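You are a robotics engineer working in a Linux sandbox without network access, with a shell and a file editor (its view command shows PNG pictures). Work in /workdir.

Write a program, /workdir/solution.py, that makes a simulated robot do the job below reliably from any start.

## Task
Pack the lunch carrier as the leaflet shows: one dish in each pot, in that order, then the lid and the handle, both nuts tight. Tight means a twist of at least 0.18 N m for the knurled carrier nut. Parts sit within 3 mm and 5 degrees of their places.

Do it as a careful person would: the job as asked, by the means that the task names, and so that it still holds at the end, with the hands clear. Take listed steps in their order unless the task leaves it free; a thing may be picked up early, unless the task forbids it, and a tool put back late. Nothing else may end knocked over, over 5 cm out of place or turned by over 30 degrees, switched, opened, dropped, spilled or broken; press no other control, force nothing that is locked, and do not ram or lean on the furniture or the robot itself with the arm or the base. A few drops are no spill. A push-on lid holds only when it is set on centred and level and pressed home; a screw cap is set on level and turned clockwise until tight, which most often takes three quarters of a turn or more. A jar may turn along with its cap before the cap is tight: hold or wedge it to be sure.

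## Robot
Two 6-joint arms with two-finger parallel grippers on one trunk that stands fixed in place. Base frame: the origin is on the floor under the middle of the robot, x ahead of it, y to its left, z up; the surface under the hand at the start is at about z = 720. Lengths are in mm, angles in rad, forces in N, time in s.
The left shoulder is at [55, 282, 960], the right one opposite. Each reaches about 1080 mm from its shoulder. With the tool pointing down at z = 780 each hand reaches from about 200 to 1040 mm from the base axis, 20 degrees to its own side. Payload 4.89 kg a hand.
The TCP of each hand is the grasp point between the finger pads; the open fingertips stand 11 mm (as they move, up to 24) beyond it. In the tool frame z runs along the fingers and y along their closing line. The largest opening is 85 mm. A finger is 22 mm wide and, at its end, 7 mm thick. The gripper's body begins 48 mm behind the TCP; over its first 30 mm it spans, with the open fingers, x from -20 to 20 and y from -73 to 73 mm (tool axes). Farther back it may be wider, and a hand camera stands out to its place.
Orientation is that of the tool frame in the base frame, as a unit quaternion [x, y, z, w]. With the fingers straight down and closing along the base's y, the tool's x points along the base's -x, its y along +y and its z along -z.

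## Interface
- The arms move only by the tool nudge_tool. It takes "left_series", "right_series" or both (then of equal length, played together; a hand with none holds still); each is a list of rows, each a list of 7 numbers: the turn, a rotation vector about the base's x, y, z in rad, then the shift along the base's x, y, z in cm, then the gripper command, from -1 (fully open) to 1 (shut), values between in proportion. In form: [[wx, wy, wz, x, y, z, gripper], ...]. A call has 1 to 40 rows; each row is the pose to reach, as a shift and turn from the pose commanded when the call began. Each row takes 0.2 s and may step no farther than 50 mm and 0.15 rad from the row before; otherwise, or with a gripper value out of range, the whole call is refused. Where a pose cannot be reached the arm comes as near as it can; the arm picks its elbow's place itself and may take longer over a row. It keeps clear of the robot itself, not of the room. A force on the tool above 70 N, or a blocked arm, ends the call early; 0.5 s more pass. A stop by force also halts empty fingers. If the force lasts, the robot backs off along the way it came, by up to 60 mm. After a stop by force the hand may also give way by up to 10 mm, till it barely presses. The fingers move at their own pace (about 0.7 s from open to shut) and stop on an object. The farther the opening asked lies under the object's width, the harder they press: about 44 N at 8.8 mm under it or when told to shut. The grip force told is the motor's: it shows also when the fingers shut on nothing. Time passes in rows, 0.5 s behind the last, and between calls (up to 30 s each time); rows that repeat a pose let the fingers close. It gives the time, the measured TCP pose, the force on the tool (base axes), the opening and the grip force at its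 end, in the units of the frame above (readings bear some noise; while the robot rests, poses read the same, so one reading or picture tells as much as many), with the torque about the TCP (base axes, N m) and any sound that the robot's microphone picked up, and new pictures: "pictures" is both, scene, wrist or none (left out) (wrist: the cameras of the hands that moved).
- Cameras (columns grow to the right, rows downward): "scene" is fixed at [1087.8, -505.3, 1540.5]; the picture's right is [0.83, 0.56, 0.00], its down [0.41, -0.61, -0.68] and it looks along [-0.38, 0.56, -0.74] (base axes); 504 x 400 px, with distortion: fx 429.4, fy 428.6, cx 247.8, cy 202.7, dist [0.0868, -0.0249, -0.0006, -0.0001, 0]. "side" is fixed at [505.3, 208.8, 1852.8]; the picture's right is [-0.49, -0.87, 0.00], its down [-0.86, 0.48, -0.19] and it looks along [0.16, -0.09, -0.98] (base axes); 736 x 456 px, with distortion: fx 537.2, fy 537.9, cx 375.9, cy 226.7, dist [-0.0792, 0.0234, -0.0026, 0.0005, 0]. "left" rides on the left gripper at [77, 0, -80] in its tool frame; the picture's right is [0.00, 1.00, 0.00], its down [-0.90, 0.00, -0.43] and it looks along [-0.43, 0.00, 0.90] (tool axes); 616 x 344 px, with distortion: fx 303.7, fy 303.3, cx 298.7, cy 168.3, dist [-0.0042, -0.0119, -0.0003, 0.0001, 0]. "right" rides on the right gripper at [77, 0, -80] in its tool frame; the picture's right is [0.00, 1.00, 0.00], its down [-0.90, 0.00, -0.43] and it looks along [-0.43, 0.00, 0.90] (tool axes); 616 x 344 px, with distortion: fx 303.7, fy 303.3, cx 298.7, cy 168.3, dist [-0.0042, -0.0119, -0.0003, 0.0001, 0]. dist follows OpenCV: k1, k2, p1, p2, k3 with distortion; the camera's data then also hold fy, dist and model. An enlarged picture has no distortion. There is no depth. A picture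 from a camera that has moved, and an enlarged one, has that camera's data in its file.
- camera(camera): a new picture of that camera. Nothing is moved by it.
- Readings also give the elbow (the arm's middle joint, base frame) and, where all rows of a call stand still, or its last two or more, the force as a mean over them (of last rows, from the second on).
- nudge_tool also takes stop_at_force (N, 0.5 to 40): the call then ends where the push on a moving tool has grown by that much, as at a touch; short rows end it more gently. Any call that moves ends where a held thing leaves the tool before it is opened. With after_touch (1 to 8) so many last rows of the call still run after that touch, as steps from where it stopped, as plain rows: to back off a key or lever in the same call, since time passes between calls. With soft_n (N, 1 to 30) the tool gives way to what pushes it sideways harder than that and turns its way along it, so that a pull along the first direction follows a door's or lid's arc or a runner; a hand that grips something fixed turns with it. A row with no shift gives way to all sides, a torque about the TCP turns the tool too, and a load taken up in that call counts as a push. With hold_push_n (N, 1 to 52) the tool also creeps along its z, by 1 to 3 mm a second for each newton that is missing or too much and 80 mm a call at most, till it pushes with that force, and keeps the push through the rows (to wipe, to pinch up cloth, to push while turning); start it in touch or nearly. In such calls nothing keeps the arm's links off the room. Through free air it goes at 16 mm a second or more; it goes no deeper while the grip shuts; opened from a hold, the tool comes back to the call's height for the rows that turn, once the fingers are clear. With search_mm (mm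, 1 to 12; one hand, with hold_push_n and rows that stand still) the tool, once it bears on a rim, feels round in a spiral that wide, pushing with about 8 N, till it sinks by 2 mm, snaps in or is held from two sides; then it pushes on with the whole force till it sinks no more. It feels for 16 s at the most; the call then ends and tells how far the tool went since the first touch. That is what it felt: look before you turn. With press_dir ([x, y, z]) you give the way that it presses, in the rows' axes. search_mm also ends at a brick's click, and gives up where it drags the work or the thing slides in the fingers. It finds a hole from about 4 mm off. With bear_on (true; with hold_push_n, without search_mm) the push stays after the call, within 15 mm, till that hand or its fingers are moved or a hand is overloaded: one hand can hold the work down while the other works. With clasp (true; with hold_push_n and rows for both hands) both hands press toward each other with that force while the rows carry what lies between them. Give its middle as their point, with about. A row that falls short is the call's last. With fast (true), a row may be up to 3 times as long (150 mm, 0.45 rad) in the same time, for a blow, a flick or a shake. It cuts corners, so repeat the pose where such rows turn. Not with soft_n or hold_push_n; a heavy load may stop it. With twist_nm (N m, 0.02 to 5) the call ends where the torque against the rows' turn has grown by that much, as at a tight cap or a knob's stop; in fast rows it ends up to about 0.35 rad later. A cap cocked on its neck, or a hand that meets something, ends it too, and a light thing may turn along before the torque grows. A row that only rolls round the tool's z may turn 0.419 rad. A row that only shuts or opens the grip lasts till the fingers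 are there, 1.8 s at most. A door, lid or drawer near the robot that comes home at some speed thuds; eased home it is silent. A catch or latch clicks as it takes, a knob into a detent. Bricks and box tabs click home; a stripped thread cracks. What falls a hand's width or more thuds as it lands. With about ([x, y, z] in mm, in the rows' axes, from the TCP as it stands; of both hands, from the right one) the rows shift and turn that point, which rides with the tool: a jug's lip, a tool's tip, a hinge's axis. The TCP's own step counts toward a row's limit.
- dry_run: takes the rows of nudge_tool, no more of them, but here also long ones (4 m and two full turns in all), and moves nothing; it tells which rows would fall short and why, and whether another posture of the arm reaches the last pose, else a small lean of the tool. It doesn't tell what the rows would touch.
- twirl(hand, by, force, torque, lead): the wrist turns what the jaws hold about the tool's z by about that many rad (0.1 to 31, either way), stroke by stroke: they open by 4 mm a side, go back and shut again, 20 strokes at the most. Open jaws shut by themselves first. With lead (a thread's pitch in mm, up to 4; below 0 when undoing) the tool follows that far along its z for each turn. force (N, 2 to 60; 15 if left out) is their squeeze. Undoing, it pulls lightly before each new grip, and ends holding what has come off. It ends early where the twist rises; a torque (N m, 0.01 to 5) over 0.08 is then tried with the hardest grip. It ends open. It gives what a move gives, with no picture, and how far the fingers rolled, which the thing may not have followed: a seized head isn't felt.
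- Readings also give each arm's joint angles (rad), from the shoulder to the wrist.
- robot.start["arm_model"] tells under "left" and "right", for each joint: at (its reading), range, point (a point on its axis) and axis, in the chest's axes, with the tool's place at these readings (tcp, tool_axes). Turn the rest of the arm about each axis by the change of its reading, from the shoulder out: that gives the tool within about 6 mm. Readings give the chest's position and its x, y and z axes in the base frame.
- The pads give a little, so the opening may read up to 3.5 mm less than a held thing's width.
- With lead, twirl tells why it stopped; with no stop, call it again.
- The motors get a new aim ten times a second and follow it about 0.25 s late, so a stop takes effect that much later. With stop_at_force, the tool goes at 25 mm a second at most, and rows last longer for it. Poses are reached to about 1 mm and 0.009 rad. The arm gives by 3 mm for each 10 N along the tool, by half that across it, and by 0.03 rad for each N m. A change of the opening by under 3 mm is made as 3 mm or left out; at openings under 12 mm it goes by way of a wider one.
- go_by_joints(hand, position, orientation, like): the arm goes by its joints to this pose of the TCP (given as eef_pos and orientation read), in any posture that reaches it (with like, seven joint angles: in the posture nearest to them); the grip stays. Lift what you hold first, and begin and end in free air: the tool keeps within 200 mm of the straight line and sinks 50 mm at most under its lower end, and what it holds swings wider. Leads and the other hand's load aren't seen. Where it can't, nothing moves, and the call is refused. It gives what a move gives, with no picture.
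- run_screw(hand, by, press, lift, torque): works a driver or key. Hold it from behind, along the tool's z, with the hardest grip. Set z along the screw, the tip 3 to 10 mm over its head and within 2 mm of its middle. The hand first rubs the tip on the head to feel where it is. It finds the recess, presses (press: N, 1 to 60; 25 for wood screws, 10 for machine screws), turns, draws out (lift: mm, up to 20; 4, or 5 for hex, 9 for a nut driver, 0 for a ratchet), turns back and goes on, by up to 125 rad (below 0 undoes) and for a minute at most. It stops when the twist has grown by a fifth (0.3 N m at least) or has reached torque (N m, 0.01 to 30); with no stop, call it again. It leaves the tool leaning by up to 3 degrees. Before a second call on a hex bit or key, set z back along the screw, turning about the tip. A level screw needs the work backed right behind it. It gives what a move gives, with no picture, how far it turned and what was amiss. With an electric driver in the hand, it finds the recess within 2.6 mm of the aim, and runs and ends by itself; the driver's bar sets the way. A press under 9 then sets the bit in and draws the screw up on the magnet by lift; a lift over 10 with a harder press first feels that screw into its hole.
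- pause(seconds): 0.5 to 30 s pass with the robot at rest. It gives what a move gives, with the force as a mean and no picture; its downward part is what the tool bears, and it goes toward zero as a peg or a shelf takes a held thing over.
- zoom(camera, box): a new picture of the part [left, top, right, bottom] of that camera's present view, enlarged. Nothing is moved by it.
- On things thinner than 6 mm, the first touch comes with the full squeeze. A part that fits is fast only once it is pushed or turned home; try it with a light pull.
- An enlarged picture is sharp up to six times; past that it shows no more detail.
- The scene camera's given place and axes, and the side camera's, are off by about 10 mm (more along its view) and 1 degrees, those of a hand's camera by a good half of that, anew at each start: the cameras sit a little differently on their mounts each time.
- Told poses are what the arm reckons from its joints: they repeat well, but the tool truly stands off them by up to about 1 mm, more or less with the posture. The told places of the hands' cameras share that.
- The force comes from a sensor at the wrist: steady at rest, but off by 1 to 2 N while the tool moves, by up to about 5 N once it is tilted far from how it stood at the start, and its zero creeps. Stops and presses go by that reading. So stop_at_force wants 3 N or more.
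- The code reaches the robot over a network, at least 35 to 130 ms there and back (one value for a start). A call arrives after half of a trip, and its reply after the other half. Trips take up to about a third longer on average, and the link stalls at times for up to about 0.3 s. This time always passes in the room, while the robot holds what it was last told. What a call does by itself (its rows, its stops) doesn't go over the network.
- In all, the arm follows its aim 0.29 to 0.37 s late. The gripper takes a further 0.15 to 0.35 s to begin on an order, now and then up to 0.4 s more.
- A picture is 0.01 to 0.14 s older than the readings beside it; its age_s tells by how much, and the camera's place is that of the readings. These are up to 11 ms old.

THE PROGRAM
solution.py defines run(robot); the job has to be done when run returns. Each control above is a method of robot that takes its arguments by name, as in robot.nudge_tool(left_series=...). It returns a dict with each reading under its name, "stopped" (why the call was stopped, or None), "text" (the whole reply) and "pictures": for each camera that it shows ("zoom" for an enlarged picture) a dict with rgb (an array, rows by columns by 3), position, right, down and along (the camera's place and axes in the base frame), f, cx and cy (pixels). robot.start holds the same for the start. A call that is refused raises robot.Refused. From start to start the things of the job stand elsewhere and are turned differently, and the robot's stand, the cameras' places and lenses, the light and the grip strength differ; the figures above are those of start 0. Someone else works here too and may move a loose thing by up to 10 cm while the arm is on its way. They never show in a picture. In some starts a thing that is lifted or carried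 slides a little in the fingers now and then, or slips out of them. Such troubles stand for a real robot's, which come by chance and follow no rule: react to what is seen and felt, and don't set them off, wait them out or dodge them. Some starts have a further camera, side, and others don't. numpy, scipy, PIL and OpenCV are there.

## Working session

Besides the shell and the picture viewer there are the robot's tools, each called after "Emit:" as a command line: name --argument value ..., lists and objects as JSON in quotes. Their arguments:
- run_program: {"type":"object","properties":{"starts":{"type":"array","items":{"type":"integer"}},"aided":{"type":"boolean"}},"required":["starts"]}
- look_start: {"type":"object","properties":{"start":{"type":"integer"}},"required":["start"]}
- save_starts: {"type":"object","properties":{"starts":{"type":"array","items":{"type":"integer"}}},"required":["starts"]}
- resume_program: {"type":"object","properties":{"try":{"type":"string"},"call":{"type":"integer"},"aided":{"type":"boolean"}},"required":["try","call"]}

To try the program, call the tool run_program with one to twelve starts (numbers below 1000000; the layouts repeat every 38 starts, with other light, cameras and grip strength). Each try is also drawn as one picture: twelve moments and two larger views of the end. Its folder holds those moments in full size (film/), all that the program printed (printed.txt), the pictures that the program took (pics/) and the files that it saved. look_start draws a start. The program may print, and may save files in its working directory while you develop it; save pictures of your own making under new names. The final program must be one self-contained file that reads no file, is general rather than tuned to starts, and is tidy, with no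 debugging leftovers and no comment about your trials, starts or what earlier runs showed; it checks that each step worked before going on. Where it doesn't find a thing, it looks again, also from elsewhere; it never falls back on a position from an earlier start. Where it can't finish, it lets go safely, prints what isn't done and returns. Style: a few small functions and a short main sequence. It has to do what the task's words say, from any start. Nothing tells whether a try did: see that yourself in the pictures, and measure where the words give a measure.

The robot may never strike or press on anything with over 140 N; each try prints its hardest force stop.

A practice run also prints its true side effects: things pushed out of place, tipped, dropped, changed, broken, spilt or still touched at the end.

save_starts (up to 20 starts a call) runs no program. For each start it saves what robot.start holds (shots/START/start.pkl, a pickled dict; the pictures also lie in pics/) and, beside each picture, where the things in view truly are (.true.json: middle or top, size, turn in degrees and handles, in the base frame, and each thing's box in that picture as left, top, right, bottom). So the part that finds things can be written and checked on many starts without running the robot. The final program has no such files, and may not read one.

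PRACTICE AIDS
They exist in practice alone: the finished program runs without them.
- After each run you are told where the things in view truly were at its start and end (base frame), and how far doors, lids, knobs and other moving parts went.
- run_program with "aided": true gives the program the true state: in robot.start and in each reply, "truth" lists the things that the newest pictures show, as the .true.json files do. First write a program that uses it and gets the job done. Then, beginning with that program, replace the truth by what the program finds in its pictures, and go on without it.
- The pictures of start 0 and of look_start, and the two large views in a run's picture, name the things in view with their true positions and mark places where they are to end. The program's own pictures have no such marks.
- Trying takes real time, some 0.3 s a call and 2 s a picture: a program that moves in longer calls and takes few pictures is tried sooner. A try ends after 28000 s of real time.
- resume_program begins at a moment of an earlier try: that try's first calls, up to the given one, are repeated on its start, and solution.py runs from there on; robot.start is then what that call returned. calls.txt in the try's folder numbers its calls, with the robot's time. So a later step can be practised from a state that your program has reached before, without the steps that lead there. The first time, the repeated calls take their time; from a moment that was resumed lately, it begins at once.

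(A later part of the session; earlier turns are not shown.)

```bash
cd /workdir; ls; ls runs | tail -30
```

```text
dev
o31.png
o33.png
o36.png
o38.png
o39.png
pics
runs
shots
solution.py
src
src_before030
start0
truth.py
020_start138
020_start139
020_start145
020_start146
020_start147
020_start149
021_start149
022_start149
023_start149
024_start149
025_start149
026_start149
027_start149
028_start149
029_start149
030_start71
030_start73
031_start71
032_start191
032_start193
032_start194
032_start195
032_start196
032_start197
032_start198
032_start206
032_start208
032_start215
032_start221
032_start222
```

```bash
cd /workdir; cat src/a_shapes.py src/b_sight.py
```

```text
"""Packs the lunch carrier: four pots with a dish in each, the lid, the handle and two nuts.

The parts are found by colour and measured by fitting their shapes to the edges in the hand
cameras' pictures. Lengths are in mm and angles in rad; a pose is a 4 x 4 matrix.
"""
import math
from contextlib import suppress
from dataclasses import dataclass, replace
from functools import lru_cache
from itertools import combinations, islice

import cv2
import numpy as np
from numpy.linalg import inv, norm
from scipy.optimize import least_squares
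from scipy.spatial.transform import Rotation

X, Y, Z = np.eye(3)


class Trouble(Exception):
    """A step did not work, and may be tried again."""


class GiveUp(Exception):
    """The job cannot be finished."""


# ---------------------------------------------------------------- geometry

def pose(place=(0, 0, 0), turn=(0, 0, 0)):
    T = np.eye(4)
    T[:3, :3] = Rotation.from_rotvec(turn).as_matrix()
    T[:3, 3] = place
    return T


def turned(angle, axis=Z):
    return pose(turn=angle * axis)


def apply(T, points):
    return np.asarray(points, float) @ np.swapaxes(T[..., :3, :3], -1, -2) + (
        T[:3, 3] if T.ndim == 2 else T[:, None, :3, 3])


def unit(v):
    return v / np.maximum(norm(v, axis=-1, keepdims=True), 1e-9)


def rotvec(T):
    return Rotation.from_matrix(T[:3, :3]).as_rotvec()


def swing(a, b):
    """The shortest turn from direction a to direction b."""
    return unit(np.cross(a, b)) * math.acos(np.clip(a @ b, -1, 1))


def tilt(T):
    return math.acos(np.clip(T[2, 2], -1, 1))


def heading(T):
    return math.atan2(T[1, 0] - T[0, 1], T[0, 0] + T[1, 1])


def levelled(T, pivot):
    """T turned level about this point of its own."""
    return pose(apply(T, pivot), swing(T[:3, 2], Z)) @ pose(turn=rotvec(T)) @ pose(-pivot)


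def raised(T, height):
    return pose(height * Z) @ T


def distance(a, b):
    return norm(a[:3, 3] - b[:3, 3])


def around(count):
    return (np.arange(count) - count // 2) * math.tau / count


def circle(radius, z, count=64):
    a = around(count)
    return np.column_stack([radius * np.cos(a), radius * np.sin(a), np.full(count, z)])


@dataclass(eq=False)
class Piece:
    """A convex body of revolution, perhaps with a bore."""
    profile: list       # (radius, height) pairs
    T: np.ndarray = None
    bore: float = -1
    rings: list = ()    # (radius, height) of the circles that show on its top or underside
    outline: float = 0  # how far its outline can be trusted to show: polished flanks mirror the table
    weight: float = 1   # of its edges in a fit

    def __post_init__(self):
        self.T = pose() if self.T is None else self.T
        radii, heights = zip(*self.profile)
        self.tube = np.r_[inv(self.T).ravel(), self.bore, max(radii), min(heights), max(heights)]
        self.skin = apply(self.T, np.vstack([circle(r, z) for r, z in self.profile]))
        self.loops = [(apply(self.T, circle(r, z)), self.T[:3, 2] * (1 if z > min(heights) else -1))
                      for r, z in self.rings]


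def rod(start, end, radius, **more):
    line = np.subtract(end, start)
    return Piece([(radius, 0), (radius, norm(line))], pose(start, swing(Z, unit(line))), **more)


def tubes(pieces, T):
    """The pieces at pose T as plain tubes, one a row: base-to-tube matrix, radii and heights."""
    rows = np.array([piece.tube for piece in pieces])
    rows[:, :16] = (rows[:, :16].reshape(-1, 4, 4) @ inv(T)).reshape(-1, 16)
    return rows


def blocked(solids, eye, points):
    """For each tube and point, whether the tube stands between the point and the eye."""
    frames, (bore, radius, low, high) = solids[:, :16].reshape(-1, 4, 4), solids[:, 16:].T[..., None]
    a = apply(frames, points)
    d = apply(frames, [eye]) - a + 1e-9
    first, last = np.clip(np.sort([(low + 0.3 - a[..., 2]) / d[..., 2],
                                   (high - 0.3 - a[..., 2]) / d[..., 2]], axis=0), 0, 1)
    aa, ad, dd = (p[..., 0] * q[..., 0] + p[..., 1] * q[..., 1] for p, q in ((a, a), (a, d), (d, d)))
    r0, r1, least = (np.sqrt(abs(aa + 2 * t * ad + t * t * dd))
                     for t in (first, last, np.clip(-ad / dd, first, last)))
    return (last > first) & (least < radius - 0.3) & (np.maximum(r0, r1) > bore + 0.3)


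def clearance(solids, points):
    """The least distance from any of the points to any of the tubes."""
    frames, (bore, radius, low, high) = solids[:, :16].reshape(-1, 4, 4), solids[:, 16:].T[..., None]
    a = apply(frames, points)
    r, z = np.hypot(a[..., 0], a[..., 1]), a[..., 2]
    return np.maximum(np.maximum(r - radius, bore - r), np.maximum(low - z, z - high)).min(initial=99)


# ---------------------------------------------------------------- the parts

BOARD = 730                     # about the height of what the parts stand on
DOWN = turned(math.pi, Y)       # fingers straight down, the camera on the robot's side
ROD_X, ROD_TOP = 68, 171.5      # the frame's rods; each part's x runs through its two ears
POT_SEAT, POT_STEP, POT_FLOOR, LID_SEAT, HANDLE_SEAT = 6, 34, 6, 142, 150
NUT_START, NUT_SEAT, NUT_PITCH = 160, 153.5, 1.0


def fingertip(width):
    """How far the fingertips stand beyond the TCP at this opening."""
    return 24 - 57.15 * (0.9948 - math.sqrt(1 - (width / 114.3 - 0.102) ** 2))


@dataclass
class Grip:
    width: float        # of what is between the fingers
    squeeze: float      # the opening to ask for
    wide: float         # the opening to come with, where there is room
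    loose: float        # the opening to let go with
    point: tuple        # where the pads meet the part
    bite: float         # how far the fingertips reach past that point
    ways: list          # turns of the whole grasp: (about the part's axis, of the hand, lean, its axis)
    force: float = 1.3  # N: the least that holds it

    def pose(self, swivel, spin, lean, axis):
        """The tool's pose in the part's frame."""
        rise = 5 * abs(math.sin(lean))      # keeps the corner of a leaning finger off the table
        return (turned(swivel) @ pose(self.point + (rise if abs(lean) < 2 else -3 - rise) * Z) @ turned(spin)
                @ turned(lean, axis) @ DOWN @ pose((self.bite - fingertip(self.width)) * Z))


@dataclass(eq=False)
class Kind:
    name: str
    pieces: list        # its origin is the middle of its foot
    colour: tuple       # log red/green, log blue/green and log brightness, against the wood
    patch: tuple        # radius and height of the patch that has this colour
    grip: Grip
    spins: int          # in how many ways, turned about its axis, it may be taken and put down
    entry: float = None     # the height at which a rod enters it
    shading: float = 1      # how much brightness counts in its edges, beside colour
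    slack: float = 1.6      # by how many pixels its edges may stray from the model's

    def __post_init__(self):
        self.points = np.vstack([piece.skin[::4] for piece in self.pieces])
        self.middle = Z * self.points[:, 2].max() / 2
        self.radius = norm(self.points - self.middle, axis=1).max()
        self.eared = self.spins <= 2


def ears(radius, top, tab):
    return [piece for side in (1, -1) for piece in (
        Piece([(radius, top - 4), (radius, top)], pose(side * ROD_X * X), bore=4, rings=[(radius, top), (4, top)]),
        Piece([(6.5, top - 4), (6.5, top + 1)], pose(side * tab * X)))]


def leaning(most, swivels=(0,), spins=(0,), axis=Y):
    sizes = 0, 0.1, 0.2, 0.3, 0.45, 0.6, 0.8, 1, 1.3, 1.6, 1.9, 2.7, 2.85
    leans = sorted({side * lean for lean in sizes for side in (1, -1) if lean <= most})
    return [(swivel, spin, lean, axis) for lean in leans for swivel in swivels for spin in spins]


def dish(name, pieces, colour, width, squeeze, force, height, **more):
    grip = Grip(width, squeeze, width + 16, width + 6, (0, 0, height), max(height - 6, 6), leaning(1.0), force)
    return Kind(name, pieces, colour, (width / 2 - 1, 20), grip, 24, shading=0.35, **more)


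THREADS = [Piece([(3.05, 150), (3.05, ROD_TOP - 1), (2.2, ROD_TOP)], pose(s * ROD_X * X), outline=1) for s in (1, -1)]
FRAME = Kind('frame', [Piece([(58, 0), (58, 6)], rings=[(58, 6)])] + THREADS + [
    piece for s in (1, -1) for piece in (rod((s * ROD_X, 0, 6), (s * ROD_X, 0, 150), 2.85, outline=1),
                                         Piece([(11, 0), (11, 7)], pose(s * 60 * X)))],
             (-0.2, 0.32, 0.2), (58, 6), None, 1)
POT = Kind('pot', [Piece([(54.05, 35.5), (54.05, 37.4)], bore=50.9, rings=[(54.05, 37.4), (50.9, 37.4)]),
                   Piece([(53.5, 4), (53.5, 35.5)], bore=51, rings=[(54.05, 35.5), (50.9, 35.5)], weight=0.6),
                   Piece([(49, 0), (49, 6)])] + ears(9.5, 30, 59),
           (-0.18, 0.26, 0.25), (50, 20),
           Grip(5, 0, 30, 16, (0, 52.3, 28), 8, leaning(0.3, (0, 0.2, -0.2), around(2))), 2, entry=26)
LID = Kind('lid', [Piece([(55, 4), (55, 7)], rings=[(55, 6.7)]), Piece([(49, 0), (49, 4)]),
                   Piece([(11, 18), (11, 26.5), (9.5, 28)], outline=0.5), Piece([(7.5, 7), (7.5, 18)])]
           + ears(9.5, 8, 57), (-0.48, 0.84, -0.25), (55, 8),
           Grip(22, 0, 45, 36, (0, 0, 22), 9, leaning(0.45, spins=[math.pi / 2])), 2, entry=4)
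HANDLE = Kind('handle', [Piece([(7, -31), (8.75, -20), (8.75, 20), (7, 31)], pose(52.5 * Z, swing(Z, X)), outline=1)] + [
    piece for s in (1, -1) for piece in (rod((s * 35, 0, 15), (s * 35, 0, 52), 2.5),
                                         rod((s * 56, 0, 4), (s * 35, 0, 15), 2.5))] + ears(12, 4, 56),
              (0.5, 0.17, -0.43), (14, 55),
              Grip(17.5, 0, 36, 30, (0, 0, 52.5), 14, leaning(0.45, axis=X)), 2, entry=0)
NUT = Kind('nut', [Piece([(13.5, 7), (13.5, 16)], rings=[(13.5, 7), (13.5, 16)], outline=0.7),
                   Piece([(6, 0), (6, 7)], rings=[(6, 0)], outline=0.7),
                   Piece([(3, 0), (3, 16)], rings=[(3, 0), (3, 16)], weight=2)], (0.08, -0.46, -0.3), (13.5, 12),
           Grip(27, 24, 42, 35, (0, 0, 11.5), 4, leaning(3)), 24, entry=0, shading=0.6)
DISHES = [
    dish('corn cake', [Piece([(26, 0), (28, 4.6), (27.8, 15), (25.4, 18.5), (19, 23)], outline=1)],
         (-0.14, 0.05, 0.42), 56, 49.6, 1.7, 11, slack=2.6),
    dish('pork patty', [Piece([(25.2, 0), (27, 4.8), (27, 13.4), (26, 16.2), (23, 20)], outline=1)],
         (0.17, 0.13, -0.35), 54, 52.7, 1.25, 11, slack=2.6),
    dish('sauce tub', [Piece([(24.5, 17.7), (24.5, 22)], outline=1), Piece([(18.6, 0), (23.4, 17.7)], outline=1)],
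         (-0.75, -0.13, -0.08), 49, 47.2, 1.25, 18),
    dish('flan', [Piece([(27, 19), (27, 20)], rings=[(27, 20), (23.9, 20)]), Piece([(21, 0), (25.5, 19)])],
         (0.15, -0.5, 0.03), 54, 47, 1.7, 18)]


class Part:
    """One thing: its pose is kept relative to what carries it, a hand or the frame, if any."""

    def __init__(self, kind):
        self.kind, self.on, self.local = kind, None, None
        self.home = self.seat = None        # where it was picked up, and its place in the frame
        self.slips = 0

    @property
    def known(self):
        return self.local is not None and getattr(self.on, 'known', True)

    @property
    def T(self):
        return self.local if self.on is None else self.on.T @ self.local

    @T.setter
    def T(self, T):
        self.local = T if self.on is None else inv(self.on.T) @ T

    def rest_on(self, carrier):
        T, self.on = self.T, carrier
        self.T = T

    @property
    def middle(self):
        return apply(self.T, self.kind.middle)

    @property
    def points(self):
        return apply(self.T, self.kind.points)


def solids_of(parts):
    return np.vstack([np.empty((0, 20))] + [tubes(part.kind.pieces, part.T) for part in parts])


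@lru_cache(maxsize=None)
def gripper(width):
    """The gripper's pieces and points on their surfaces, in the tool frame."""
    tip, bars = fingertip(width), []
    for side in (1, -1):
        for half, out, back, radius in ((11, 4, 4, 4), (11, 5, 12, 5), (11, 6, 21, 6), (11, 7, 31, 7),
                                        (20, 14, 47, 13)):
            bars.append((np.array([-half, side * (width / 2 + out), tip - back]), 2 * half * X, radius))
        bars.append((np.array([-20, side * (width / 3 + 27), -58]), 40 * X, 18))
    bars += [(np.array([-57, 0, -98]), 157 * X, 25), (-132 * Z, 60 * Z, 38), (-260 * Z, 130 * Z, 46)]
    pieces = [rod(start, start + line, radius) for start, line, radius in bars]
    points = [apply(piece.T, circle(radius, z, max(8, radius)))
              for piece, (_, line, radius) in zip(pieces, bars)
              for z in np.linspace(0, norm(line), int(norm(line) / max(7, radius / 2)) + 1)]
    return pieces, np.vstack(points)


# ---------------------------------------------------------------- seeing

WORK_AREA, CELL = ((460, 1080), (-560, 700)), 3     # where parts are looked for, and how finely
GOOD_MATCH, FAIR_MATCH = 0.6, 0.5


def camera_pose(picture):
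    axes = Rotation.from_matrix(np.column_stack([picture[k] for k in ('right', 'down', 'along')]))
    return pose(picture['position'], axes.as_rotvec())


class View:
    """One undistorted picture of a hand camera, as log colour ratios and log brightness."""

    def __init__(self, picture, hand):
        red, green, blue = cv2.split(cv2.GaussianBlur(np.log(picture['rgb'].astype(np.float32) + 12), (0, 0), 1))
        self.colour = cv2.merge([red - green, blue - green, (red + green + blue) / 3])
        self.f, self.centre = picture['f'], np.array([picture['cx'], picture['cy']])
        self.hand, self.told = hand, camera_pose(picture)
        self.hidden_by = self.fingers = tubes(gripper(round(hand.width))[0][:12], hand.T)

    def behind(self, parts):
        """This view, minding what these parts hide."""
        self.hidden_by = np.vstack([self.fingers, solids_of(parts)])
        return self

    @property
    def eye(self):
        return self.told @ self.hand.mount

    def pixels(self, seen):
        return seen[..., :2] / np.maximum(seen[..., 2:], 1) * self.f + self.centre

    def project(self, points):
        return self.pixels(apply(inv(self.eye), points))

    def contains(self, pixels):
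        return np.all((pixels > 3) & (pixels < np.array(self.colour.shape[1::-1]) - 4), axis=-1)

    def sample(self, pixels):
        return cv2.remap(self.colour, pixels.astype(np.float32), None, cv2.INTER_LINEAR,
                         borderMode=cv2.BORDER_REPLICATE)


def contours(kind, M, view):
    """Points on the part's outlines and rings, each with its normal in the picture, weight and piece."""
    eye, found = inv(M)[:3, 3], [np.zeros((0, 7))]
    for index, piece in enumerate(kind.pieces):
        loops = [(ring, 1) for ring, facing in piece.loops if unit(eye - ring[0]) @ facing > 0.15]
        if piece.outline:
            hull = cv2.convexHull(view.pixels(apply(M, piece.skin)).astype(np.float32), returnPoints=False)
            loops.append((piece.skin[hull.ravel()], piece.outline))
        for loop, weight in loops:
            loop = np.vstack([loop, loop[:1]])
            steps = np.diff(view.pixels(apply(M, loop)), axis=0)
            arc = np.r_[0, np.cumsum(norm(steps, axis=1) + 1e-6)]
            count = int(np.clip(arc[-1] / 8, 18, 64))
            at = (np.arange(count) + 0.5) * arc[-1] / count
            found.append(np.column_stack([np.interp(at, arc, column) for column in loop.T] + [
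                unit(steps[np.searchsorted(arc, at) - 1]) @ [[0, -1], [1, 0]],
                np.full(count, weight * piece.weight), np.full(count, index)]))
    return np.vstack(found)


def trace(kind, T, view):
    """The part's edges that this view should show: points, pixels, normals and weights."""
    rows = contours(kind, inv(view.eye) @ T, view)
    points = apply(T, rows[:, :3])
    pixels = view.project(points)
    hidden = blocked(np.vstack([tubes(kind.pieces, T), view.hidden_by]), view.eye[:3, 3], points)
    hidden[rows[:, 6].astype(int), np.arange(len(rows))] = False
    keep = ~hidden.any(axis=0) & view.contains(pixels)
    return rows[keep, :3], pixels[keep], rows[keep, 3:5], rows[keep, 5]


def contrast(kind, step):
    return norm(step * np.float32([1.5, 1.5, kind.shading]), axis=-1)


def nearest_edges(kind, view, pixels, normals, reach):
    """For each point, the offset along its normal of a strong edge near it, and that edge's strength."""
    s = np.arange(-reach - 1, reach + 1.01, 0.5)
    line = pixels[:, None] + s[:, None] * normals[:, None]
    profile = sum(view.sample(line + k * normals[:, None, ::-1] * [1, -1]) for k in (-2, 0, 2)) / 3
    slope, s = contrast(kind, profile[:, 2:] - profile[:, :-2]), s[2:-2]
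    before, here, after = slope[:, :-2], slope[:, 1:-1], slope[:, 2:]
    peaks = np.where((here >= before) & (here > after), here, 0)
    best = np.arange(len(pixels)), np.argmax(np.sqrt(peaks) * np.exp(-(s / reach) ** 2), axis=1)
    bend = np.minimum((before - 2 * here + after)[best], -1e-9)
    return s[best[1]] + np.clip(0.25 * (before - after)[best] / bend, -0.5, 0.5), peaks[best]


def fit(kind, views, T, reaches=(9, 6, 5, 4, 3, 2), free=(1,) * 6, with_mount=False):
    """Moves T, and perhaps the camera's mount, till the part's edges lie on those in the views.

    free tells which turns and shifts of T, in the part's axes, are allowed.
    """
    for reach in reaches:
        stiffness = np.diag(np.where(np.r_[free, [with_mount] * 6], np.tile([40] * 3 + [0.03] * 3, 2), 1e12))
        pull = np.zeros(12)
        for view in views:
            points, pixels, normals, weights = trace(kind, T, view)
            if len(points) < 6:
                continue
            offsets, strengths = nearest_edges(kind, view, pixels, normals, reach)
            M = inv(view.eye) @ T
            seen = apply(M, points)
            g = np.column_stack([normals, -np.sum(normals * seen[:, :2], 1) / seen[:, 2]]) * view.f / seen[:, 2:]
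            h = g @ M[:3, :3]
            J = np.hstack([np.cross(points, h), h, -np.cross(seen, g), -g])
            weights = weights * np.minimum(strengths / 0.08, 1) / (1 + (offsets / (0.35 * reach)) ** 2)
            stiffness += J.T @ (J * weights[:, None])
            pull += J.T @ (weights * offsets)
        step = np.linalg.solve(stiffness, pull)
        T = T @ pose(step[3:6], step[:3])
        if with_mount:
            views[0].hand.mount = views[0].hand.mount @ pose(step[9:], step[6:9])
    return T


def match(kind, views, T, slack=None):
    """The share of the part's edges that lie on an edge of the picture, in the worst view."""
    shares = []
    for view in views:
        _, pixels, normals, weights = trace(kind, T, view)
        if len(pixels) < 8:
            return 0
        offsets, strengths = nearest_edges(kind, view, pixels, normals, 4)
        hits = np.minimum(strengths / 0.04, 1) / (1 + (offsets / (slack or kind.slack)) ** 4)
        shares.append(np.average(hits, weights=weights))
    return min(shares)


def polish(kind, views, first, free=(1,) * 6):
    """Shakes a fit loose from neighbouring edges: of many fits from nearby, the sharpest is kept."""
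    T, best = first, match(kind, views, first, 1)
    for size in (1, 2.5) * 30:
        turn, shift = (size * np.random.normal(size=6) * free).reshape(2, 3)
        start = T @ turned(heading(inv(T) @ first)) @ pose(shift, turn / kind.radius)
        shaken = fit(kind, views, start, (5 + 2 * size, 5, 3, 2, 2), free)
        score = match(kind, views, shaken, 1)
        if score > best:
            best, T = score, shaken
    return T


def best_shift(kind, T, view, reach):
    """The shift in pixels that lays the part's edges best on those of the picture."""
    _, pixels, normals, _ = trace(kind, T, view)
    if len(pixels) < 6:
        return np.zeros(2)
    some, s = slice(None, None, 1 + len(pixels) // 110), np.arange(-reach, reach + 1, 2.0)
    shifts = np.stack(np.meshgrid(s, s), axis=-1).reshape(-1, 1, 2)
    outer, inner = (view.sample(shifts + (pixels + k * normals)[some]) for k in (1.5, -1.5))
    return shifts[np.argmax(np.minimum(contrast(kind, outer - inner), 0.25).mean(axis=1)), 0]


def align(kind, views, T, reach=48, with_mount=False):
    """A coarse fit from farther off, by shifting only."""
    middle, mount = apply(T, kind.middle), views[0].hand.mount
    aims = [view.project(middle) + best_shift(kind, T, view, reach) for view in views]

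    def misses(p):
        change = pose(p[3:6], p[6:] / 100) if with_mount else np.eye(4)
        return np.concatenate([view.pixels(apply(inv(view.eye @ change), middle + p[:3])) - aim
                               for view, aim in zip(views, aims)] + [p * np.repeat([0.2, 0.2, 2], 3)])

    p = least_squares(misses, np.zeros(9)).x
    if with_mount:
        views[0].hand.mount = mount @ pose(p[3:6], p[6:] / 100)
    return pose(p[:3]) @ T


def best_spin(kind, views, T):
    """T turned about its own axis till the ears or rods lie on edges."""
    def evidence(spun):
        total = 0
        for view in views:
            _, pixels, normals, _ = trace(kind, spun, view)
            line = pixels[:, None] + np.array([-2.5, 2.5])[:, None] * normals[:, None]
            ends = view.sample(line) if len(line) else np.zeros((1, 2, 3))
            total += np.minimum(contrast(kind, ends[:, 1] - ends[:, 0]), 0.25).mean()
        return total
    return max((T @ turned(a / 2) for a in around(72)), key=evidence)


def postures(kind):
    """The ways in which the part may lie, the likeliest first."""
    if kind in (FRAME, HANDLE):
        return [turned(a / 2) for a in around(48 if kind is HANDLE else 12)]
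    tilts = {NUT: [0.3, 0.72, 1.1, 1.57, math.pi], DISHES[2]: [0.4, 0.9, 1.3]}.get(kind, [0.2, 0.45])
    return [np.eye(4)] + [turned(a) @ turned(lean, X) for lean in tilts for a in around(8)]


def nearest_spin(kind, T, wanted):
    """The pose that looks like T and is turned most like the wanted one."""
    angle = heading(inv(T) @ wanted)
    return T @ turned(round(angle / math.pi) * math.pi if kind.eared else angle)


def settle(kind, views, T):
    """The final fit. What may as well stand level is taken to stand level."""
    T = fit(kind, views, T, (6, 4, 3, 2))
    level = fit(kind, views, levelled(T, kind.middle), (6, 4, 3, 2), (0, 0, 1, 1, 1, 1))
    return level if match(kind, views, level) > match(kind, views, T) - 0.04 else T


def recognise(kind, views, guess, enough):
    """The best pose of such a part near the guess, and how well it matches."""
    best = fit(kind, views, guess)
    score = match(kind, views, best)
    for posture in [pose(turn=rotvec(guess))] + postures(kind):
        if score > enough:
            break
        T = fit(kind, views, align(kind, views, pose(apply(guess, kind.middle)) @ posture @ pose(-kind.middle)))
        if kind.eared and kind is not HANDLE:
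            T = fit(kind, views, best_spin(kind, views, T))
        share = match(kind, views, T)
        if share > score + 0.01:
            best, score = T, share
    best = settle(kind, views, best)
    return best, match(kind, views, best)


def table_map(view, height, area):
    """The picture laid flat on the plane at this height, and where it shows that plane."""
    grid = np.stack(np.meshgrid(*(np.arange(*span, CELL) for span in area), [height], indexing='ij'), axis=-1)[:, :, 0]
    pixels = view.project(grid)
    hidden = blocked(view.fingers, view.eye[:3, 3], grid[::4, ::4].reshape(-1, 3)).any(axis=0)
    hidden = cv2.resize(hidden.reshape(grid[::4, ::4].shape[:2]).astype(np.float32), grid.shape[1::-1])
    return grid, view.sample(pixels), view.contains(pixels) & (hidden == 0)


def wood_colour(views):
    maps = [table_map(view, BOARD, ((600, 950), (-300, 450))) for view in views]
    colours = np.vstack([colour[shown] for _, colour, shown in maps])
    return np.median(colours[(colours[:, 0] > 0.05) & (colours[:, 1] < -0.1)], axis=0)


def likeness(kind, colours, view):
    spread = np.array([0.07, 0.1, 0.25]) + 0.2 * np.abs(kind.colour)
    return np.exp(-np.sum(((colours - view.hand.wood - kind.colour) / spread) ** 2, axis=-1) / 2)


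def plausible(kind, views, T):
    """Whether such a part can be at T: not in the table and, if it is a small one, of the right colour."""
    if apply(T, kind.points)[:, 2].min() < BOARD - 16:
        return False
    radius, height = kind.patch
    patch = apply(T, np.vstack([circle(share * radius, height, 16) for share in (0.4, 0.7)]))
    return kind.eared or any(likeness(kind, np.median(view.sample(view.project(patch)[None])[0], axis=0), view) > 0.15
                             for view in views)


def sightings(kind, views, foot):
    """Places where such a part's foot may be, by the colour and size of its patch, the best first."""
    radius, height = kind.patch
    r = norm(np.indices((61, 61)) - 30, axis=0) * CELL / radius
    disc, ring = (np.float32(mask / mask.sum()) for mask in (r < 0.85, (r > 1.2) & (r < 1.5)))
    best = 0
    for view in views:
        grid, colours, shown = table_map(view, foot + height, WORK_AREA)
        best = np.maximum(best, cv2.filter2D(np.float32(likeness(kind, colours, view) * shown), -1, disc - ring))
    while best.max() > 0.04:
        near = norm(grid - grid[np.unravel_index(np.argmax(best), best.shape)], axis=-1) < kind.radius
        yield np.average(grid[near], axis=0, weights=np.maximum(best[near] - best.max() / 2, 0)) - height * Z
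        best[near] = 0
```

```bash
cd /workdir; cat src/c_hand.py
```

```text
# ---------------------------------------------------------------- the arms

SAFE_HEIGHT = BOARD + 255       # here the hand and its load clear everything
LONGEST, MOST_SPIN, MOST_LEAN = 810, 2.35, 1.2
EMPTY = 0.3                     # N: the grip force reads less with nothing between the fingers
FINGER_STEP = 3.2               # about the least that the opening can change by
FINEST = 0.42                   # mm a pixel: pictures are enlarged no further


def attitude(T):
    """The tool's lean from straight down, about x and y, and its spin about the vertical."""
    lean = swing(-Z, T[:3, 2])
    return np.r_[lean[:2], heading(pose(turn=-lean) @ T @ DOWN)]


def tool(place, lean_x=0, lean_y=0, spin=0):
    return pose(place, (lean_x, lean_y, 0)) @ turned(spin) @ DOWN


def backed(T, length):
    return T @ pose(-length * Z)


class Hand:
    def __init__(self, robot, side):
        self.robot, self.side, self.out = robot, side, 1 if side == 'left' else -1
        self.shoulder = np.add(robot.start['chest position'], robot.start['arm_model'][side]['point'][0])
        self.read(robot.start)
        self.opening, self.load = 85, None
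        self.lens = robot.start['pictures'][side]
        self.camera = inv(self.T) @ camera_pose(self.lens)
        self.mount, self.wood = np.eye(4), None     # the camera's error in place, and its colour of wood

    def read(self, reply):
        place, turn, self.moment, self.width, self.force = (
            reply[f'{self.side}_{name}'] for name in ('eef_pos', 'orientation', 'moment', 'grip_width', 'grip_force'))
        self.T = pose(place, Rotation.from_quat(turn).as_rotvec())

    def wrist(self, T):
        """The wrist's three joints for this pose, from the tool to the forearm."""
        last = T[:3, 3] - 242 * T[:3, 2]
        x, y, _ = last - self.shoulder
        bearing = math.atan2(y, x) + self.out * math.asin(134 / max(math.hypot(x, y), 134))
        across = np.array([-math.sin(bearing), math.cos(bearing), 0])
        middle = last - 100 * unit(np.cross(T[:3, 2], across))
        return np.array([last, middle, middle + self.out * 134 * across])

    def stretch(self, T):
        return norm(self.wrist(T)[2] - self.shoulder)

    def strain(self, T):
        """How awkward this pose is. The wrist is kept in from the left, where the table meets a wall."""
        *lean, spin = attitude(T)
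        stretch = self.stretch(T)
        if stretch > LONGEST or abs(spin) > MOST_SPIN or norm(lean) > MOST_LEAN:
            return math.inf
        return (max(stretch - 765, 0) + max(self.wrist(T)[0, 1] - 330, 0)) / 25 + 0.3 * abs(spin) + 1.5 * norm(lean)

    def eased(self, T):
        """The pose, leaning as much as it takes to be in reach."""
        axis = unit(np.cross(T[:3, 3] - self.shoulder, Z))
        leans = [pose(T[:3, 3], lean * axis) @ pose(turn=rotvec(T)) for lean in np.arange(0, 0.9, 0.03)]
        return next((U for U in leans if self.stretch(U) <= LONGEST), leans[-1])

    def play(self, steps, **guard):
        """Runs through these (pose, opening) steps in one call. Tells why it stopped, if it did."""
        rows = [np.r_[rotvec(T @ inv(self.T)), (T - self.T)[:3, 3] / 10,
                      np.clip(1 - (opening - 0.4) / 42.55, -1, 1)].tolist() for T, opening in steps]
        reply = self.robot.nudge_tool(**{self.side + '_series': rows}, **guard)
        self.read(reply)
        self.opening = steps[-1][1]
        return reply['stopped']

    def grip(self, opening):
        if opening != self.opening:
            self.play([(self.T, opening)] * 2)

    def mean_force(self):
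        forces = [self.force]
        for _ in range(3):
            self.read(self.robot.pause(seconds=0.5))
            forces.append(self.force)
        return np.mean(forces)

    def pinch(self, grip, force):
        """Closes on something soft till it is held with this force. Fingers that come at speed dent it,
        so they go by small steps; and where it takes a little more, they start over from just outside."""
        steps = np.arange(grip.squeeze, grip.width + 1, FINGER_STEP)[::-1]
        for deeper in np.arange(0, 7, 0.5):
            for opening in (grip.width + 4, *(steps - deeper)):
                self.play([(self.T, opening)] * 5)
            if self.mean_force() > force:
                return

    def holds(self, kind):
        if kind in DISHES:
            return self.force > 2 * EMPTY or self.mean_force() > EMPTY
        return self.force > kind.grip.force and abs(self.width - kind.grip.width) < 3

    def go(self, goal, step=40, touch=None):
        """Moves straight to the goal, by step mm a row. With touch, tells whether that force ended the move."""
        for _ in range(12):
            here, there = (np.r_[T[:3, 3], attitude(T)] for T in (self.T, goal))
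            count = math.ceil(max(distance(self.T, goal) / step, norm((there - here)[3:]) / 0.14, 1))
            line = np.linspace(here, there, count + 1)[1:21]
            steps = [(tool(p[:3], *p[3:]), self.opening) for p in line]
            stopped = self.play(steps + steps[-1:], **({'stop_at_force': touch} if touch else {}))
            if self.load and not self.holds(self.load.kind):
                raise Trouble(f'the {self.load.kind.name} slipped out of the fingers')
            if stopped and 'left the tool' not in stopped:
                if touch:
                    return True
                raise Trouble(f'the {self.side} arm was stopped: {stopped}')
            if not stopped and count == len(line):
                break
        if distance(self.T, goal) > 6:
            raise Trouble(f'the {self.side} arm fell short')
        return False

    def feel(self):
        """Presses down lightly and feels round in a spiral, till the held part drops over the rod."""
        self.play([(self.T, self.opening)] * 3, hold_push_n=5, search_mm=5, press_dir=[0, 0, -1])

    def aloft(self, T):
        return self.eased(raised(T, max(SAFE_HEIGHT - T[2, 3], 0)))

    def travel(self, goal):
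        """Goes up, across and down."""
        if norm((goal - self.T)[:2, 3]) > 40:
            for T in (self.T, goal):
                if T[2, 3] < SAFE_HEIGHT - 5:
                    self.go(self.aloft(T))
        self.go(goal)

    def park(self):
        home = tool((420, 330 * self.out, SAFE_HEIGHT + 65))
        if distance(self.T, home) > 10:
            self.travel(home)

    def look(self, points=None, margin=12):
        """A picture, enlarged about these points if any are given."""
        size = np.array(self.lens['rgb'].shape[1::-1])
        middle, share = size / 2, 1
        if points is not None:
            seen = apply(inv(self.T @ self.camera @ self.mount), points)
            scale = self.lens['f'] / np.maximum(seen[:, 2:], 20)
            pixels = seen[:, :2] * scale + (self.lens['cx'], self.lens['cy'])
            low, high = np.clip([pixels.min(axis=0) - margin * scale.mean(), pixels.max(axis=0) + margin * scale.mean()],
                                0, size)
            middle, share = (low + high) / 2, np.clip(max(*(high - low) / size, FINEST * scale.mean()), 1 / 6, 1)
        corner = np.clip(middle - share * size / 2, 0, size - share * size)
        reply = self.robot.zoom(camera=self.side, box=np.r_[corner, corner + share * size].round(2).tolist())
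        return View(reply['pictures']['zoom'], self)

    def calibrate(self, kind, foot):
        """Finds how the camera truly sits, from pictures of one part. Tells whether that worked."""
        low = foot + 215 * Z
        stations = [tool(low, spin=spin) for spin in (0, 2, -2)] + [tool(low + 185 * Z)]
        for spin, pitch in ((0, 0.5), (self.out * math.pi / 2, -0.3)):
            aimed = turned(spin) @ turned(pitch, Y) @ DOWN
            stations.append(pose(foot + kind.middle - apply(aimed @ self.camera, (430 - 150 * max(pitch, 0)) * Z)) @ aimed)
        self.travel(stations[0])
        views = []
        for station in stations:
            self.go(self.eased(station))
            views.append(self.look(foot + circle(78, 20), 25))
        results = []
        for depth in (0, -9, 9, -18, 18):
            self.mount = pose(depth * Z)
            T = best_spin(kind, views[:3], align(kind, views, pose(foot), with_mount=True))
            T = fit(kind, views, T, (14, 11, 9, 6, 5, 4, 3, 2, 2), with_mount=True)
            results.append((match(kind, views, T), self.mount))
        score, mount = max(results, key=lambda result: result[0])
        self.mount = mount if score > 0.7 else np.eye(4)
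        return score > 0.7
```

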